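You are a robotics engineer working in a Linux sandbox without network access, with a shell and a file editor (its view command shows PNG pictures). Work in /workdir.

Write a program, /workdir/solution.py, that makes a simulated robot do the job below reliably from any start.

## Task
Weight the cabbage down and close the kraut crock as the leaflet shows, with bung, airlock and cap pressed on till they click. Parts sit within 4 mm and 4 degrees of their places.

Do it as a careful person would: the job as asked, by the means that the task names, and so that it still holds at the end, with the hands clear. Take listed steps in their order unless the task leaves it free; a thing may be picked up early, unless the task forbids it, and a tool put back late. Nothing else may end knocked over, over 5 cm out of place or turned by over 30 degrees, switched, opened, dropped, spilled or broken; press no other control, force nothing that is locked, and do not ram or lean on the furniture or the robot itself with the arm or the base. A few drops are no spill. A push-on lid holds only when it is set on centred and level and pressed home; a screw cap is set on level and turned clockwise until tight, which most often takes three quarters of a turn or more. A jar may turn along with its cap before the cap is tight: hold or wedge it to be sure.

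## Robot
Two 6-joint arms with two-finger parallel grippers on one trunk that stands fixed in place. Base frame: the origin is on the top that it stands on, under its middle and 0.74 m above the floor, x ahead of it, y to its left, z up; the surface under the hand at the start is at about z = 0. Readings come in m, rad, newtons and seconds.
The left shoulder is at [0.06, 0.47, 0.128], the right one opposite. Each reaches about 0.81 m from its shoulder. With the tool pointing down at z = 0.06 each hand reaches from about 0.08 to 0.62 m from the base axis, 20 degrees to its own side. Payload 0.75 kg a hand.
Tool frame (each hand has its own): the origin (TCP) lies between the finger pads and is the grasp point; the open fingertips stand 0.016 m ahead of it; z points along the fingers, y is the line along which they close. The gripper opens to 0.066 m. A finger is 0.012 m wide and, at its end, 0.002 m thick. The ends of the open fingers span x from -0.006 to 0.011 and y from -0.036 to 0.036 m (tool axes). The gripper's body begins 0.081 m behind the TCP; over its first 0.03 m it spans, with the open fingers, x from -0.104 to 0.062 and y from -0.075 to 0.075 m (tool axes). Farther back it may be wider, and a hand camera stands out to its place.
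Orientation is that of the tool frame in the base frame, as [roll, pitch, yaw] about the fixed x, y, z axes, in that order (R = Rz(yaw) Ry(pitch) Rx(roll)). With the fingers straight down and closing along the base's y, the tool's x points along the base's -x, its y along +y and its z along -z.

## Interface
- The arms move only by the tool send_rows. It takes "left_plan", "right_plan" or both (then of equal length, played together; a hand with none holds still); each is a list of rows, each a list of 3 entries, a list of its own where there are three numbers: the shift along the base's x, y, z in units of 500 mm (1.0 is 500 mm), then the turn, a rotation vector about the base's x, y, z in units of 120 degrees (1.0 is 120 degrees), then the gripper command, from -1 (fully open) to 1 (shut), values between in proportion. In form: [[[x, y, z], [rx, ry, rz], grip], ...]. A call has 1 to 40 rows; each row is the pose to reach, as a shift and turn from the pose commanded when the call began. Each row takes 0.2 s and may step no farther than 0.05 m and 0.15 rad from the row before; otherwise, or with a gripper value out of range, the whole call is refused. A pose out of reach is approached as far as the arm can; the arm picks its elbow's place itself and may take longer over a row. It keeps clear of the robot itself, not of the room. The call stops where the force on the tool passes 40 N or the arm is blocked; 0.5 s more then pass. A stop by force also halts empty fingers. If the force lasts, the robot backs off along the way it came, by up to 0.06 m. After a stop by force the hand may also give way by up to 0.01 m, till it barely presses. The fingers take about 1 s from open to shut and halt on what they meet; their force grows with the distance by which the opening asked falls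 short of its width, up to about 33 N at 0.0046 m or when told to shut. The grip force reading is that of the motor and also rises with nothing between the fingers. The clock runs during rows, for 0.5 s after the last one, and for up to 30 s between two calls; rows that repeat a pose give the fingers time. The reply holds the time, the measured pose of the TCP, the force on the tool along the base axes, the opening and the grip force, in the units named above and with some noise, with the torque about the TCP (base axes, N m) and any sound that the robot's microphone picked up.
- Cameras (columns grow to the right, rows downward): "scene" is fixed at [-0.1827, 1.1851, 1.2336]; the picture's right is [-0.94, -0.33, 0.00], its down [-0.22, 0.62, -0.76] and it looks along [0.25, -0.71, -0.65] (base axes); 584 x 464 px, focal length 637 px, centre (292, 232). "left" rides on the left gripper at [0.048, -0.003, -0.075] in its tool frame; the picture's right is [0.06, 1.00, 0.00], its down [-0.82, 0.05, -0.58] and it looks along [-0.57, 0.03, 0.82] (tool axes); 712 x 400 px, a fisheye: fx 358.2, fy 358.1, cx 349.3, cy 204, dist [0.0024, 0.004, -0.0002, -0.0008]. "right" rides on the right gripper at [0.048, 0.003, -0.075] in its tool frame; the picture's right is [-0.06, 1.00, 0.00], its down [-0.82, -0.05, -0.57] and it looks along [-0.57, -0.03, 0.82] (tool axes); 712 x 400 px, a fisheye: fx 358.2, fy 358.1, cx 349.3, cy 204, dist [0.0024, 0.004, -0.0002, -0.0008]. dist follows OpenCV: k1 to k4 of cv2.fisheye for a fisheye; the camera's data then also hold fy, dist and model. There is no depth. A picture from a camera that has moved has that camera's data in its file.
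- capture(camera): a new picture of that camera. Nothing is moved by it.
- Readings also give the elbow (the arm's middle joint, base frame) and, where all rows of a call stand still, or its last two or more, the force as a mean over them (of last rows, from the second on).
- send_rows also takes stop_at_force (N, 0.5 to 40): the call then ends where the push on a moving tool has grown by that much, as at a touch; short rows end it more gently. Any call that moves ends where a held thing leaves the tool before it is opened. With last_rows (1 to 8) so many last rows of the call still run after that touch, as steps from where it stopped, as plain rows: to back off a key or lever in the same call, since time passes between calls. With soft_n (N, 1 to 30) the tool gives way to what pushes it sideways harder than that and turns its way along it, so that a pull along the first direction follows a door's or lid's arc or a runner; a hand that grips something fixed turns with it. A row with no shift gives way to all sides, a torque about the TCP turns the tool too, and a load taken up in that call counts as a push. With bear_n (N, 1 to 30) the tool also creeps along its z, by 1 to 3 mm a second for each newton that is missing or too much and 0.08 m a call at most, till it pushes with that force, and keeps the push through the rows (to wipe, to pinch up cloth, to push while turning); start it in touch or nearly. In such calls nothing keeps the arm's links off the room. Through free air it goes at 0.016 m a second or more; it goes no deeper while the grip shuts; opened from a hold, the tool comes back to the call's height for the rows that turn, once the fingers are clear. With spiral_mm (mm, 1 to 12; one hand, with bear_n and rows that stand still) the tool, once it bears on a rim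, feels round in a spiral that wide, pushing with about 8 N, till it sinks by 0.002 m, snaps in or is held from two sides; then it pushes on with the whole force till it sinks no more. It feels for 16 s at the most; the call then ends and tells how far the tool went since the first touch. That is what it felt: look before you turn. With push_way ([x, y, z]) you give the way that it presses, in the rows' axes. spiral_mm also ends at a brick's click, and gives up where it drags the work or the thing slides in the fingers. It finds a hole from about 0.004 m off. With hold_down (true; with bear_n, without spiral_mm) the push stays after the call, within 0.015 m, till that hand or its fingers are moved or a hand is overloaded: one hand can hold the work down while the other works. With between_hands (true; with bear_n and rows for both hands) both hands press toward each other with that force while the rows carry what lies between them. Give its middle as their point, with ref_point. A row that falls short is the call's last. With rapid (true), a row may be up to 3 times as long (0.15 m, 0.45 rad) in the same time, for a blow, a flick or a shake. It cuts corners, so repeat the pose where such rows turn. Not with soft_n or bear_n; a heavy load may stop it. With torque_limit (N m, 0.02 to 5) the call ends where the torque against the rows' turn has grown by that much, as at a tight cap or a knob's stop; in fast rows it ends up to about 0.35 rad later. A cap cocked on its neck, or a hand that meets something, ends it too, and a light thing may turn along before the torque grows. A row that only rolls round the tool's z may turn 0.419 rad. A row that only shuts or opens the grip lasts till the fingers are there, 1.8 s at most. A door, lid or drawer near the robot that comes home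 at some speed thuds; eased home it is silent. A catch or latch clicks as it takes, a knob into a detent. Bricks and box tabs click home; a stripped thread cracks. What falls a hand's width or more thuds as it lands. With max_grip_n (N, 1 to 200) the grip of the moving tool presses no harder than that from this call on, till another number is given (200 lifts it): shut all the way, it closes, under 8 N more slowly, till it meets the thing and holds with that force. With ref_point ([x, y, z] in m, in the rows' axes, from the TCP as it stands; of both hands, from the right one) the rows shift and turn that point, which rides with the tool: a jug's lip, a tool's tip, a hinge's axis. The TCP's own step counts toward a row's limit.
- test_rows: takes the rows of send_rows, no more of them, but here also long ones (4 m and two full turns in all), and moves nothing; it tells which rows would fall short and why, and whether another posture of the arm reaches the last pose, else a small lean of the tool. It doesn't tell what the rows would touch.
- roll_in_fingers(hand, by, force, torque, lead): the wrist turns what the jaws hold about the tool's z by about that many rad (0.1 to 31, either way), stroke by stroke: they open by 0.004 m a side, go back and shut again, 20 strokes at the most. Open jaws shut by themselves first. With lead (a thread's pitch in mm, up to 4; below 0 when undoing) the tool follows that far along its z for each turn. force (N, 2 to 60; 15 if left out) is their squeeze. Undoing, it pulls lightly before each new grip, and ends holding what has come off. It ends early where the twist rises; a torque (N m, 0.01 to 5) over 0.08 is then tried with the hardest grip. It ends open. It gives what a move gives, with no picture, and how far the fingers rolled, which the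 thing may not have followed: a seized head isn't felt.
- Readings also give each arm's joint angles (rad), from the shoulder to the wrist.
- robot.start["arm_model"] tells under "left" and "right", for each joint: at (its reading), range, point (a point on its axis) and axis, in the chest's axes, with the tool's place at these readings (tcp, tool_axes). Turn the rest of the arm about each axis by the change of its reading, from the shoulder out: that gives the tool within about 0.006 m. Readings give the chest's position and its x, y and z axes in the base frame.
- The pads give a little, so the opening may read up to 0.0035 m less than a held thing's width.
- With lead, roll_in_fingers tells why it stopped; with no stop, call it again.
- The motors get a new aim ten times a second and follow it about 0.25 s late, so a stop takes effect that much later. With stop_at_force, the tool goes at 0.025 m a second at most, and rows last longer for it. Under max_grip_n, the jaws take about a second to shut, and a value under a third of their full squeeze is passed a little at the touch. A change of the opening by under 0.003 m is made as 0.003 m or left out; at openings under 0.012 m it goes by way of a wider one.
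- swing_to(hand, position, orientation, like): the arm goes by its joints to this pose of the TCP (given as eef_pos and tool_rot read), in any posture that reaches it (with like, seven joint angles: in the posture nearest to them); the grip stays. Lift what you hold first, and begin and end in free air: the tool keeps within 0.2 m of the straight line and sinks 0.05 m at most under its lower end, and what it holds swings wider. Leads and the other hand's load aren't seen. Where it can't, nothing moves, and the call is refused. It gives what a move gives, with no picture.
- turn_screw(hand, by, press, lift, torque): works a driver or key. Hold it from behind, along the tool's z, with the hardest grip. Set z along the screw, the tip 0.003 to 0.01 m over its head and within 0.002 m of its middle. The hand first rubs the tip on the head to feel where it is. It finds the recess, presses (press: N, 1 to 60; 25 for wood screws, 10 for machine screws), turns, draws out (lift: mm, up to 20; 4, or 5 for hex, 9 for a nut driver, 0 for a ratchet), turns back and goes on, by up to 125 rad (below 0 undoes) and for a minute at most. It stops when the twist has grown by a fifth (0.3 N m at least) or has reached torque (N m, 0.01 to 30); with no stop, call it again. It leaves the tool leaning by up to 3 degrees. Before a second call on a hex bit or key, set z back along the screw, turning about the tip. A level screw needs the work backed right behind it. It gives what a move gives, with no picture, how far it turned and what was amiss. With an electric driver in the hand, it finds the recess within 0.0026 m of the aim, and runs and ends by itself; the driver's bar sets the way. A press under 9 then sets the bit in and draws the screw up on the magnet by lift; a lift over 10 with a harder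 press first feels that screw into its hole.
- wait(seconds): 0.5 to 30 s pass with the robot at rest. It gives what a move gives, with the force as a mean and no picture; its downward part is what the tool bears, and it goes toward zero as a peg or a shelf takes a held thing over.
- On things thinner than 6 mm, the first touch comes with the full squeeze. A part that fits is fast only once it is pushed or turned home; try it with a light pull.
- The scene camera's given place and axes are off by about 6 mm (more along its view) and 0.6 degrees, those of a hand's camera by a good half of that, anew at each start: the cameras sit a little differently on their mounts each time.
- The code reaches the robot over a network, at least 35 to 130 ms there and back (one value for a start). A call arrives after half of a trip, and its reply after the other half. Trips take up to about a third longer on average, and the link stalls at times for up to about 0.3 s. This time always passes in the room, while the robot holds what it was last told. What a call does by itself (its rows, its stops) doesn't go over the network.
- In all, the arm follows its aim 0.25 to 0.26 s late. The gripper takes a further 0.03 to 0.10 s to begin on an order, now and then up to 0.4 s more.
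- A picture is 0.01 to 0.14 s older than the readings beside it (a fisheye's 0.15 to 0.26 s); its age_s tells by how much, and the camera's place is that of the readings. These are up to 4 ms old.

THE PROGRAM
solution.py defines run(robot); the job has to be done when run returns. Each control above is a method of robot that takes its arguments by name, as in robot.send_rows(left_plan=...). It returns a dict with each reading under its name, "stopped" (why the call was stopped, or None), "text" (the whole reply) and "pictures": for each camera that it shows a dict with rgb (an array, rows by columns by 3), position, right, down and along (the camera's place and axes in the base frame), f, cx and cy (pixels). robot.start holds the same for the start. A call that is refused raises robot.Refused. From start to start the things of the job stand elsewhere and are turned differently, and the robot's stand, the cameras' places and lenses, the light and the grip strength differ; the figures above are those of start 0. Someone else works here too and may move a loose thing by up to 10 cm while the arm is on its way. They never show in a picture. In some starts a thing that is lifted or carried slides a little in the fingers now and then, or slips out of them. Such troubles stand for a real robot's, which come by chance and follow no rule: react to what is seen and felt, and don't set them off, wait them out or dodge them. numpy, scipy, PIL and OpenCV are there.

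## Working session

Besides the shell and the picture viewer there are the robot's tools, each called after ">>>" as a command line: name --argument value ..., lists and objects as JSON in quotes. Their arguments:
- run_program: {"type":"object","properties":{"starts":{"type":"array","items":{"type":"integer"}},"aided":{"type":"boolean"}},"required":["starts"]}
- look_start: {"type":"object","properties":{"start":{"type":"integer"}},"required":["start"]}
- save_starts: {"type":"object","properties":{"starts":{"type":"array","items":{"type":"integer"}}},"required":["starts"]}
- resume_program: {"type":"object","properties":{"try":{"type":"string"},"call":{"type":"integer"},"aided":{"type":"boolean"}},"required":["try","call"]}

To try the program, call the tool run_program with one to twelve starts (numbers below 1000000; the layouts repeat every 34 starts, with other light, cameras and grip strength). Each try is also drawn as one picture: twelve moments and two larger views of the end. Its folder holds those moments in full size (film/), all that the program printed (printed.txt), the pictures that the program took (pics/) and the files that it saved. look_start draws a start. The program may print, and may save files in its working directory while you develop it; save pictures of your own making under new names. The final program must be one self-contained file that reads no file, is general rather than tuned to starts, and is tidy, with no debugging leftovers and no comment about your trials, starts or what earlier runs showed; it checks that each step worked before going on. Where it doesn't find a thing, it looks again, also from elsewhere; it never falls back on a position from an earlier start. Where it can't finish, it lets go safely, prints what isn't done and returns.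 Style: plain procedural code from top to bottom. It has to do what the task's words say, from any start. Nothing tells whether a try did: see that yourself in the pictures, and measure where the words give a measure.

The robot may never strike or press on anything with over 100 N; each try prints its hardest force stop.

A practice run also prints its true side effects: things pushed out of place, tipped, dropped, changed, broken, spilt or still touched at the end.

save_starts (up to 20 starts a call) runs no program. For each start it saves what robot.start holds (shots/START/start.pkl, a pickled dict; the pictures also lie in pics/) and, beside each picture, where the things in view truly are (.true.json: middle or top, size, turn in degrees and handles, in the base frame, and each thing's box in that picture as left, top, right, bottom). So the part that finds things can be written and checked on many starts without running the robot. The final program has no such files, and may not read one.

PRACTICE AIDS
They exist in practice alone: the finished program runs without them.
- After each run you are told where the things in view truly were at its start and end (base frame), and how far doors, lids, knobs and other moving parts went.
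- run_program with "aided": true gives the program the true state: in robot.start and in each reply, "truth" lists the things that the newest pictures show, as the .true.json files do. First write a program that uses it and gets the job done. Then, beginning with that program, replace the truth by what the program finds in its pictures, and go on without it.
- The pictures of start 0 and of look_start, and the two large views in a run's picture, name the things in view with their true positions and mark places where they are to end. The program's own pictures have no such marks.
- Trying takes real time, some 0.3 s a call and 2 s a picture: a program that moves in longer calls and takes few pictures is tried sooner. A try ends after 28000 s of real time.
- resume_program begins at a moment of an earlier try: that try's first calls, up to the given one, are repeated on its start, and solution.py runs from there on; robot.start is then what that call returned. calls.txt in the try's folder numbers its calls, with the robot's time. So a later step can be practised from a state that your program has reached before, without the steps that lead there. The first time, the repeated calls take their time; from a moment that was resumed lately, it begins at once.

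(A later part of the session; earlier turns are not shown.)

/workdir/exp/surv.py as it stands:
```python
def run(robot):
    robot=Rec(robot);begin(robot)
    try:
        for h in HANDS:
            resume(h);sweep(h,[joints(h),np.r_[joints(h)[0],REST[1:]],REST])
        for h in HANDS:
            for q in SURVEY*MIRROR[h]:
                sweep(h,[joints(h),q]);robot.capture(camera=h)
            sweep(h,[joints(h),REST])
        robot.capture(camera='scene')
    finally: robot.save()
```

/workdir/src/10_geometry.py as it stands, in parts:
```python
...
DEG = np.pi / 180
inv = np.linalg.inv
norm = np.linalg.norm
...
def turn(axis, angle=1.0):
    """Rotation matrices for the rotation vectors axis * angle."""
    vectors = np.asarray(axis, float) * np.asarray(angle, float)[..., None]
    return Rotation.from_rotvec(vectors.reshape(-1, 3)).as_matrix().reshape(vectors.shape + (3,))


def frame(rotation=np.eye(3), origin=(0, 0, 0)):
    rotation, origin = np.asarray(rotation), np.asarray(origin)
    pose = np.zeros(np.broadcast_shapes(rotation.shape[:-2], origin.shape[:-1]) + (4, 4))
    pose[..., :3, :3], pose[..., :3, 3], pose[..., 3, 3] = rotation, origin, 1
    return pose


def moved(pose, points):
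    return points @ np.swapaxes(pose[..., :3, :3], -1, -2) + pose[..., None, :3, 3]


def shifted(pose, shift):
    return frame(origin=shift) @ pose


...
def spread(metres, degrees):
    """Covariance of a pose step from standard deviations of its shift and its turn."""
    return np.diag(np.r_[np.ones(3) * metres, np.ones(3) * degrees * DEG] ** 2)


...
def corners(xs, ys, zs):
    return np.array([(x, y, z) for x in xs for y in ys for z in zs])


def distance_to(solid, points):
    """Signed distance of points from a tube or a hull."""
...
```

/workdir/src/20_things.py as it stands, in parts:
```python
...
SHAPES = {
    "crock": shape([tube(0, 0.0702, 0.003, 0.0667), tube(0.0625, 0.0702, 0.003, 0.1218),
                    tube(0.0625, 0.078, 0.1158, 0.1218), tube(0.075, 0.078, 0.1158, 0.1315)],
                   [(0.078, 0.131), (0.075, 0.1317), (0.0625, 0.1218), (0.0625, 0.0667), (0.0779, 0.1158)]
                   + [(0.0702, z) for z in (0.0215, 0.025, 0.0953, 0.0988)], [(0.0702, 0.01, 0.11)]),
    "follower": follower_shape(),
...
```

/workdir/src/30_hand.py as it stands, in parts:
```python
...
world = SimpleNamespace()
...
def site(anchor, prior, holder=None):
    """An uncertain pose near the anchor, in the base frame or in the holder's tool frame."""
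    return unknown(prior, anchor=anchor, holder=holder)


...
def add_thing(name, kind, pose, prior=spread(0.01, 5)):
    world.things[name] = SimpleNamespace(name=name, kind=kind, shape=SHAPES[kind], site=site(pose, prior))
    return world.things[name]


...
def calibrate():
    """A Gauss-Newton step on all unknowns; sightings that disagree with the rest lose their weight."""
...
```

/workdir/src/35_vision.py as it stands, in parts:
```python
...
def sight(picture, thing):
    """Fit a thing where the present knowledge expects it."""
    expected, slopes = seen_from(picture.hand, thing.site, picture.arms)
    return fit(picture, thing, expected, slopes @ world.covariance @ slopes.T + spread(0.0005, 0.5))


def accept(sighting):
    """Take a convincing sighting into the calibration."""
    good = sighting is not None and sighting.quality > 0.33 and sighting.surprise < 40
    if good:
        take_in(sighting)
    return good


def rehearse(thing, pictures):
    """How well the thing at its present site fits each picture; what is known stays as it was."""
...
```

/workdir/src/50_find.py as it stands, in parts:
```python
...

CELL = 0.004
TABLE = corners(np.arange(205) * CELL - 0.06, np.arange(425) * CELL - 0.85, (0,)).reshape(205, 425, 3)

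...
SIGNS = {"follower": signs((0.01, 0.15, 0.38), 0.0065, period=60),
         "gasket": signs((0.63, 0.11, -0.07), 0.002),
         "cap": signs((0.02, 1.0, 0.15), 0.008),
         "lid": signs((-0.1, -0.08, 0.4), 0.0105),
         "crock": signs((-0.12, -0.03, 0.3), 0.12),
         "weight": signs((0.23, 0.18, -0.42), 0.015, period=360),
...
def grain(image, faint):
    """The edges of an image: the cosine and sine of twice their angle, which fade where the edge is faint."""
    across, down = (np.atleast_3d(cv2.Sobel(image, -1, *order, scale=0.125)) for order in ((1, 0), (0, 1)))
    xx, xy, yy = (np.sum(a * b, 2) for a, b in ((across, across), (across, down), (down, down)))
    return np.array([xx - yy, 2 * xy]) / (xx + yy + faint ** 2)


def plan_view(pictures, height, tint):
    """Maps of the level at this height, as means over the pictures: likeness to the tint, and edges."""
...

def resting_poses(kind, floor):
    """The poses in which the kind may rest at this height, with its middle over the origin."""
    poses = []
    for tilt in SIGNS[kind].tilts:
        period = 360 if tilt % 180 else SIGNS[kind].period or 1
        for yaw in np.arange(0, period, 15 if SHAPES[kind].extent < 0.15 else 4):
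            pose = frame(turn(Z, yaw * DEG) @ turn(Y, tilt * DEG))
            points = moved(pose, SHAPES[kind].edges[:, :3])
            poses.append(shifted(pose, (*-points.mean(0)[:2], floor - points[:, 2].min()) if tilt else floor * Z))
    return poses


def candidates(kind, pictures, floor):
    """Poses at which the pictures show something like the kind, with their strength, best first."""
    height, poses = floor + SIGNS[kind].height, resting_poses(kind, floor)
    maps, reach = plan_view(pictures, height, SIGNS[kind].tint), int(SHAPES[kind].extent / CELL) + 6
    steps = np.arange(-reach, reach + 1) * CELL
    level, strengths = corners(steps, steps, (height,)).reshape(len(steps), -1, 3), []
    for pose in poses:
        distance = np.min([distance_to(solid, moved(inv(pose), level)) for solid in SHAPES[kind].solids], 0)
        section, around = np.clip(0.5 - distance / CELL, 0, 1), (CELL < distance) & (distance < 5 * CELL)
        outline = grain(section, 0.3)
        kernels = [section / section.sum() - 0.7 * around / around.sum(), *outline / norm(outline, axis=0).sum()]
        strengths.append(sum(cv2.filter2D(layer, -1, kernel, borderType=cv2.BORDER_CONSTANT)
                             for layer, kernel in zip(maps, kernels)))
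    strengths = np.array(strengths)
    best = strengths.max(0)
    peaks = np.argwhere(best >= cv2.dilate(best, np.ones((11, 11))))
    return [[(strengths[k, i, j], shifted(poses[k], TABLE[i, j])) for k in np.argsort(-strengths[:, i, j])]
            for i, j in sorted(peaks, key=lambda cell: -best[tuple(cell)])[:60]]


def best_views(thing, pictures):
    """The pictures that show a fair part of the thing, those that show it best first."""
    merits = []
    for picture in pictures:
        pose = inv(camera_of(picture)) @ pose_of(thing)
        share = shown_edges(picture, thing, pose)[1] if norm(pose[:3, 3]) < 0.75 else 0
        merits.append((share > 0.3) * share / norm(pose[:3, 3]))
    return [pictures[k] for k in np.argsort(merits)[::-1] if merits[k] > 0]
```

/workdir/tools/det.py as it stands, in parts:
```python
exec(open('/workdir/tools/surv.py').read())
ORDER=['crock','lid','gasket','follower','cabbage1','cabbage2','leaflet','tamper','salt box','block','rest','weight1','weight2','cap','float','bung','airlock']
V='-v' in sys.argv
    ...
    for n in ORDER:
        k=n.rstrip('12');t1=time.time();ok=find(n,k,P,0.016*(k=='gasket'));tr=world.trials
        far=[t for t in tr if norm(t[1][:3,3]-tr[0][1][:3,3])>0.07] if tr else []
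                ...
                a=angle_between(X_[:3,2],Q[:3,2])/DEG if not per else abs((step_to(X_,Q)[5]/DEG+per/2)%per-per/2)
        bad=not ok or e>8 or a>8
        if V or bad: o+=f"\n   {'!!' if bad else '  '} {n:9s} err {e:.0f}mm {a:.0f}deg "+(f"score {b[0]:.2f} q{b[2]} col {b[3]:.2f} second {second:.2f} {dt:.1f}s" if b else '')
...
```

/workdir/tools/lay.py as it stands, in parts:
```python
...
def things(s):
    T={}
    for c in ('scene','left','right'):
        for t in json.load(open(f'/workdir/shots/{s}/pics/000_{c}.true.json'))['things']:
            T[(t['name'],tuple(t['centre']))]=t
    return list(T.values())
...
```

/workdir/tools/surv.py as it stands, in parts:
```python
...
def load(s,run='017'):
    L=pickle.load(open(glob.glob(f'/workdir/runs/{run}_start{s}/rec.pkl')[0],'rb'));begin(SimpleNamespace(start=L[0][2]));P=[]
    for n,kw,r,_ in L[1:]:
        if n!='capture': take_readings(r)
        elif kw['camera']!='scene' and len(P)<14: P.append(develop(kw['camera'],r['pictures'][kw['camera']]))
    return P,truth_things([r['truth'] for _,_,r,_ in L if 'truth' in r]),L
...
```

```bash
cd /workdir; export OMP_NUM_THREADS=1 OPENBLAS_NUM_THREADS=1
python - <<'E'
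p='/workdir/src/50_find.py';s=open(p).read()
a=s.index('def resting_poses');b=s.index('def best_views')
s=s[:a]+'''def resting_poses(kind, floor):
    """The poses in which the kind may rest at this height."""
    poses = []
    for tilt in SIGNS[kind].tilts:
        period = 360 if tilt % 180 else SIGNS[kind].period or 1
        for yaw in np.arange(0, period, 15 if SHAPES[kind].extent < 0.15 else 4):
            pose = frame(turn(Z, yaw * DEG) @ turn(Y, tilt * DEG))
            poses.append(shifted(pose, (floor - (moved(pose, SHAPES[kind].skin)[:, 2].min() if tilt else 0)) * Z))
    return poses


def candidates(kind, pictures, floor):
    """Spots where the pictures show something like the kind, best first: their strength and the likeliest poses."""
    height, poses = floor + SIGNS[kind].height, resting_poses(kind, floor)
    maps, reach = plan_view(pictures, height, SIGNS[kind].tint), int(SHAPES[kind].extent / CELL) + 6
    steps = np.arange(-reach, reach + 1) * CELL
    level, strengths = corners(steps, steps, (height,)).reshape(len(steps), -1, 3), []

    def section_of(pose):
        distance = np.min([distance_to(solid, moved(inv(pose), level)) for solid in SHAPES[kind].solids], 0)
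        return np.clip(0.5 - distance / CELL, 0, 1), (CELL < distance) & (distance < 5 * CELL)

    for pose in poses:
        pose[:2, 3] -= level[section_of(pose)[0] > 0.5].mean(0)[:2]
        section, around = section_of(pose)
        outline = grain(section, 0.3)
        kernels = [section / section.sum() - 0.7 * around / around.sum(), *outline / norm(outline, axis=0).sum()]
        strengths.append(sum(cv2.filter2D(layer, -1, kernel, borderType=cv2.BORDER_CONSTANT)
                             for layer, kernel in zip(maps, kernels)))
    strengths, poses = np.array(strengths), np.array(poses)
    best, level_poses = strengths.max(0), np.abs(poses[:, 2, 2]) > 0.99
    peaks = np.argwhere(best >= cv2.dilate(best, np.ones((11, 11))))
    return [(best[i, j], shifted(poses[np.argsort(-strengths[:, i, j] - level_poses)[:16 if reach < 25 else 6]], TABLE[i, j]))
            for i, j in sorted(peaks, key=lambda cell: -best[tuple(cell)])[:5]]


'''+s[b:]+'''

def find(name, pictures, floor=0):
    """Enter the thing if the pictures show it resting at this height; if not, gives the likeliest spots."""
    kind, trials = name.rstrip(" 12"), []
    world.things.pop(name, None)
    spots = candidates(kind, pictures, floor)
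    doubt = 0.02 if kind in ("leaflet", "cabbage") else 0.008
    thing = add_thing(name, kind, frame(), spread((doubt, doubt, 0.0005), (0.4, 0.4, 7)))
    for strength, poses in spots:
        if strength < 0.6 * spots[0][0] and max(trial[0] for trial in trials) > SURE:
            break
        if kind == "leaflet":
            poses = np.concatenate([poses[:2] @ frame(origin=slide * X) for slide in np.arange(-3, 4) * 0.04])
        thing.site.anchor = poses[0]
        views, firsts = best_views(thing, pictures), []
        for thing.site.anchor in poses:
            firsts.append(rehearse(thing, views[:1 if len(poses) > 15 else 6]).sum())
        for thing.site.anchor in poses[np.argsort(firsts)[::-1][:3]]:
            qualities = rehearse(thing, best_views(thing, pictures)[:5])
            trials.append((strength + np.sum(qualities - 0.28), thing.site.anchor, qualities, strength))
    trials.sort(key=lambda trial: -trial[0])
    world.trials = trials
    if trials[0][0] < SURE:
        del world.things[name]
        return [poses[0, :3, 3] for _, poses in spots]
    thing.site.anchor = trials[0][1]
    for picture in best_views(thing, pictures)[:6]:
        accept(sight(picture, thing))
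    calibrate()
    return []
'''
s=s.replace('CELL = 0.004\n','CELL, SURE = 0.004, 1.1\n')
open(p,'w').write(s)
p='/workdir/tools/det.py';s=open(p).read()
s=s.replace("ORDER=['crock','lid','gasket','follower','cabbage1','cabbage2','leaflet','tamper','salt box','block','rest','weight1','weight2','cap','float','bung','airlock']","ORDER=['follower','lid','gasket','cap','weight1','weight2','crock','float','block','cabbage1','cabbage2','tamper','salt box','leaflet','rest','bung','airlock']")
s=s.replace("ok=find(n,k,P,0.016*(k=='gasket'))","ok=not find(n,P,0.016*(k=='gasket'))").replace("bad=not ok or e>8 or a>8","bad=not ok or e>(20 if k in('cabbage','tamper') else 8) or (a>8 and k!='follower') or b[0]-second<.4*(n not in('weight1','cabbage1'))-9*(n in('weight1','cabbage1'))")
open(p,'w').write(s)
E
(python tools/det.py 69 70 72 74 77 79 > /tmp/d1.txt 2>&1 &) ; python tools/det.py 83 87 90 93 97 98 > /tmp/d2.txt 2>&1; sleep 20; cat /tmp/d1.txt /tmp/d2.txt
```

```text
69:  [44s]
70:
   !! cabbage2  err -1mm -1deg score 0.77 q[0.2  0.4  0.2  0.47] col 0.62 second 0.16 1.7s
   !! leaflet   err 11mm 1deg score 2.38 q[0.67 0.83 0.9 ] col 0.82 second 1.50 15.5s
   !! airlock   err -1mm -1deg score 0.41 q[0.2 0.2 0.2] col 0.65 second 0.41 8.8s  [67s]
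72:
   !! cabbage2  err -1mm -1deg score 0.94 q[0.33 0.39 0.2  0.5 ] col 0.64 second 0.27 1.8s
   !! salt box  err 9mm 1deg score 1.58 q[0.65 0.67 0.64] col 0.46 second 0.39 6.9s
   !! leaflet   err 17mm 1deg score 2.37 q[0.7  0.74 0.84] col 0.92 second 1.06 6.1s
   !! bung      err -1mm -1deg score 0.69 q[0.2  0.2  0.2  0.2  0.84] col 0.45 second 0.41 3.6s  [43s]
74:
   !! airlock   err -1mm -1deg score 0.58 q[0.2  0.2  0.36 0.2 ] col 0.74 second 0.43 8.0s  [65s]
77:
   !! cabbage2  err -1mm -1deg score 1.06 q[0.44 0.45 0.42 0.2  0.38] col 0.58 second 0.14 1.8s
   !! airlock   err -1mm -1deg score 0.76 q[0.38 0.39 0.2  0.45 0.2 ] col 0.54 second 0.75 7.8s  [46s]
83:
   !! cabbage2  err -1mm -1deg score 0.95 q[0.39 0.34 0.53 0.2 ] col 0.60 second 0.44 1.7s
   !! airlock   err 79mm 124deg score 1.13 q[0.38 0.4  0.45 0.44 0.41] col 0.45 second 1.12 6.4s  [50s]
87:
   !! cabbage2  err -1mm -1deg score 0.65 q[0.2  0.34 0.43 0.2 ] col 0.60 second 0.33 1.9s  [43s]
90:
   !! cabbage2  err -1mm -1deg score 0.84 q[0.33 0.2  0.36 0.2  0.5 ] col 0.64 second 0.29 1.9s  [43s]
93:
   !! cabbage2  err -1mm -1deg score 0.79 q[0.41 0.2  0.48 0.2 ] col 0.63 second 0.21 1.7s  [40s]
97:
   !! cap       err -1mm -1deg score 0.32 q[0.2 0.2] col 0.48 second 0.24 1.3s
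   !! cabbage1  err -1mm -1deg score 1.10 q[0.2  0.4  0.59] col 0.75 second 0.75 1.7s
   !! cabbage2  err 2mm 0deg score 1.10 q[0.2  0.41 0.59] col 0.75 second 0.75 1.3s
   !! bung      err 15mm 70deg score 2.25 q[0.48 0.61 0.48 0.5  0.49] col 1.10 second 0.00 2.0s  [41s]
98:
   !! cabbage2  err -1mm -1deg score 1.03 q[0.39 0.41 0.36 0.2  0.44] col 0.63 second 0.11 2.1s
   !! leaflet   err 10mm 0deg score 1.58 q[0.56 0.57 0.56 0.2  0.2 ] col 0.89 second 0.84 9.8s
   !! bung      err 3mm 180deg score 2.37 q[0.59 0.56 0.55 0.55 0.61] col 0.91 second 0.00 2.1s  [50s]
```

```bash
cd /workdir; export OMP_NUM_THREADS=1 OPENBLAS_NUM_THREADS=1
python - <<'E'
import pickle
L=pickle.load(open('/workdir/runs/015_start18/rec.pkl','rb'))
for n,kw,r,_ in L:
    if 'heard' in r.get('text',''): print(n,[k for k in r if not k.startswith(('left','right'))],[l for l in r['text'].split('\n') if not l.startswith(('left','right','chest'))])
print(set(str(r.get('stopped'))[:90] for _,_,r,_ in L))
print(len(L),L[-1][2].get('time'))
E
grep -n "lower" runs/015_start18/printed.txt | awk 'NR%1==0' | cut -c1-130 | sed -n '14,22p;36,42p;62,110p'
```

```text
send_rows ['stopped', 'text', 'time', 'chest position', 'chest axes', 'heard', 'truth', 'pictures'] ['time: 547.6', 'heard: snap']
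send_rows ['stopped', 'text', 'time', 'chest position', 'chest axes', 'heard', 'truth', 'pictures'] ['time: 621.5', 'heard: snap']
send_rows ['stopped', 'text', 'time', 'chest position', 'chest axes', 'heard', 'truth', 'pictures'] ['time: 726.2', 'heard: snap']
{'None', 'stopped in row 3 (right hand): the force on the tool passed its limit at 40 N (the reading'}
421 740.2
23:  lower 0 [ 0.6  0.4 34.8 -0.  -2.3  1.1] [ 1.7 -4.   4. ] 0.0148 []
24:  lower 0 [ 0.9 -1.1 34.  -4.2 -4.6  1.6] [ 1.9 -2.   4.2] 0.0148 []
25:  lower 3 [ 0.6  0.1 28.2 -0.7 -4.   0. ] [ 1.5 -3.5  4.3] 0.0148 []
26:  lower 1 [ 0.2  0.5 25.1 -0.7 -4.1  0.2] [ 2.  -3.4  3.9] 0.0148 []
27:  lower 0 [ 0.5 -0.3 23.6 -0.4 -6.1  1.9] [0.1 0.1 3.3] 0.0148 []
28:  lower 0 [ 0.3 -1.1 21.5 -5.3 -2.2  2.3] [ 1.9 -2.9  4.7] 0.0148 []
29:  lower 0 [ 0.4 -1.3 20.5 -6.  -3.9  1.1] [ 1.3 -2.   4.6] 0.0148 []
30:  lower 0 [-0.2 -0.8 18.5 -3.4 -3.   0.3] [ 1.6 -3.8  5. ] 0.0148 []
31:  lower 0 [ 0.2 -1.4 17.7 -6.  -3.9  1.1] [ 1.2 -3.1  3.9] 0.0148 []
52:   TRUTH follower [0.223, -0.1, 0.092] [0.07, 0.113] tilt 0 yaw 15.0 | est [221.8 -99.5  69.8] tilt 0.0
64:  lower 0 [-0.6 -0.1 41.4  0.2 -5.4  0.1] [  6.1 -13.7   1.2] 0.0126 []
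65:  lower 0 [-0.3 -1.1 39.  -4.8 -6.4 -2. ] [  5.2 -16.5   3.1] 0.0126 []
66:  lower 0 [-0.3 -0.9 36.9 -2.9 -5.6 -1.9] [  4.4 -15.1   2.3] 0.0126 []
67:  lower 0 [-0.6 -0.5 34.7 -1.6 -6.1 -1.6] [ 1.  -3.1 -1.4] 0.0126 []
68:  lower 0 [-0.5 -0.5 29.1  0.2 -5.4 -3.4] [  5.7 -17.4   2.7] 0.0126 []
69:  lower 0 [-0.6 -0.7 27.2 -1.7 -6.1 -3.4] [  5.  -16.4   2.4] 0.0126 []
110:  lower 0 [ 0.7  0.3 25.1  3.1 -1.5 -0.2] [  3.2 -16.3   1.2] 0.0126 []
111:  lower 0 [ 0.8  0.  19.6  1.2 -2.2  2. ] [  3.5 -18.1   1.1] 0.0126 []
112:  lower 0 [ 0.9 -0.2 15.4 -0.6 -2.9  4.1] [  3.1 -15.7   1.5] 0.0126 []
113:  lower 0 [ 0.9 -0.4 10.8 -1.6 -3.3  2.2] [  2.5 -14.6   1.8] 0.0126 []
114:  lower 0 [ 0.7  0.1  6.9 -0.7 -2.9  1.3] [  3.5 -14.9   1. ] 0.0126 []
115:  lower 0 [ 0.6 -0.3  2.3 -3.4 -4.   0.5] [-1.   2.  -3.7] 0.0126 []
116:  lower 0 [  0.8  -1.3   1.6 -10.4  -2.7   1.1] [-1.5  4.7  1.8] 0.0126 []
117:  lower 3 [ 0.8 -1.2  1.5 -9.8 -1.5  2.8] [-1.2  9.1  3. ] 0.0126 []
118:  lower 6 [  0.8  -1.3   1.4 -14.5  -3.4   0.8] [  1.9 -14.9  12.8] 0.0126 []
161:  lower 0 [-0.7 -0.3  7.6 -2.9  0.4  4.4] [2.1 2.6 1.2] 0.0418 []
162:  lower 0 [-0.4  0.3  5.7  2.7 -2.3  4.6] [1.2 0.5 4.7] 0.0418 []
163:  lower 0 [-0.6  0.5  5.7  6.1  0.1  4.7] [ 3.   1.8 12.3] 0.0418 []
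183:  lower 0 [-0.   0.4 19.6  2.1  2.9  0.1] [1.4 1.4 4.2] 0.0296 []
184:  lower 3 [-0.2  0.  17.8 -1.  -0.4  0.4] [ 0.3 -0.4  5. ] 0.0296 []
185:  lower 1 [-0.2  0.1 16.4 -1.  -0.4  0.6] [0.4 2.1 5.3] 0.0296 []
186:  lower 0 [-0.3  0.1 15.4 -3.5  0.9  0.6] [-0.1  0.3  4.3] 0.0296 []
187:  lower 3 [-0.3  0.1 15.1 -3.5  0.9  0.7] [-0.1  0.2  3.9] 0.0296 []
188:  lower 6 [-0.7 -0.9 13.6 -7.3  2.9  0.6] [1.1 4.3 5.2] 0.0296 []
189:  lower 4 [-0.4 -0.7 13.2 -7.   1.9  0.8] [2.6 5.2 4. ] 0.0296 []
190:  lower 7 [-0.7 -1.8 10.4 -9.2  2.3  1.2] [4.1 6.8 4.5] 0.0296 []
191:  lower 5 [-0.5 -1.   8.6 -4.2  3.   1.6] [2.5 7.7 3.9] 0.0296 []
192:  lower 3 [-0.1 -0.7  8.1 -1.6  1.7 -0.1] [1.1 3.7 2.8] 0.0296 []
193:  lower 6 [-0.1 -0.4  6.1 -0.9 -0.3  0.3] [0.6 4.1 3. ] 0.0296 []
194:  lower 4 [ 0.1 -0.7  4.6 -0.9 -0.2  0.6] [1.2 1.8 4.5] 0.0296 []
195:  lower 2 [ 0.  -0.5  3.4 -0.9 -0.2  0.8] [1.6 2.4 3.8] 0.0296 []
196:  lower 0 [-0.1 -0.6  2.3 -1.5  1.8  0.8] [-0.9 -0.5  3. ] 0.0296 []
197:  lower 0 [-0.1 -0.6  2.1 -1.5  1.8  0.8] [-0.1 -2.   3. ] 0.0296 []
198:  lower 3 [ 0.1  0.1  1.3 -0.5 -1.1  1.1] [0.9 1.5 7.4] 0.0296 []
199:  lower 6 [ 0.1  0.1  1.2 -0.5 -1.1  1.1] [1.7 1.  9.6] 0.0296 []
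200:  lower 9 [ 0.1  0.5  1.2  2.  -2.4  1.3] [ 2.7  5.4 15.6] 0.0296 []
201:  lower 12 [ 0.1  0.5  1.1  2.  -2.4  1.4] [ 1.3  1.7 15. ] 0.0296 []
202:  lower 15 [ 0.2  0.6  1.   3.6 -4.   1.5] [ 1.9  4.6 19.6] 0.0296 []
203:  lower 18 [ 0.2  0.4  0.9  3.6 -4.   1.6] [ 0.1  3.5 18.9] 0.0296 []
204:  lower 21 [ 0.3  0.4  0.9  3.6 -4.   1.6] [ 2.6  4.4 20.7] 0.0296 []
205:  lower 24 [-0.1  0.  -0.   2.  -2.4  1.6] [-1.1 -1.4 16.4] 0.0296 ['heard: snap']
206:  lower 27 [-0.1  0.2 -0.1  3.9 -1.7  1.6] [ 2.4  6.3 27.6] 0.0296 []
207:  lower 30 [-0.1  0.2 -0.1  3.9 -1.7  1.6] [-2.6 -5.3 21.2] 0.0296 []
208:  lower 33 [-0.1  0.2 -0.1  3.9 -1.7  1.6] [-1.3 -1.6 27. ] 0.0296 []
209:  lower 36 [-0.2  0.2 -0.3  3.9 -1.7  1.7] [-2.5 -3.5 25.2] 0.0296 []
210:  lower 39 [-0.2  0.3 -0.3  3.9 -1.7  1.7] [-0.7 -1.5 28. ] 0.0296 []
211:  lower 42 [-0.2  0.3 -0.4  3.9 -1.7  1.7] [ 1.3  4.1 36.3] 0.0296 []
232:  lower 0 [-0.9 -0.  30.7  1.6  1.9 -3.1] [0.8 0.1 3.6] 0.0337 []
233:  lower 0 [-0.9 -0.3 30.4 -0.4  1.1 -3.3] [-0.2  0.   2.1] 0.0337 []
234:  lower 3 [-0.3 -0.5 28.4 -2.1 -1.   1.1] [-0.1  0.3  3.2] 0.0337 []
235:  lower 1 [-0.1 -0.2 27.1 -2.5 -0.3  3.1] [ 1.1 -0.6  3.2] 0.0337 []
236:  lower 0 [ 0.2 -0.2 25.2 -1.8 -0.9 -0.5] [-0.4 -1.2  3.2] 0.0337 []
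237:  lower 0 [-0.1 -0.4 24.  -0.  -2.6  0.3] [1.2 0.5 5.6] 0.0337 []
238:  lower 0 [ 0.6  0.1 22.8 -0.8 -1.5 -0.9] [ 0.8 -0.8  3.7] 0.0337 []
239:  lower 0 [ 0.8  0.3 22.   0.3 -2.6 -2.4] [1.3 0.1 4.1] 0.0337 []
```

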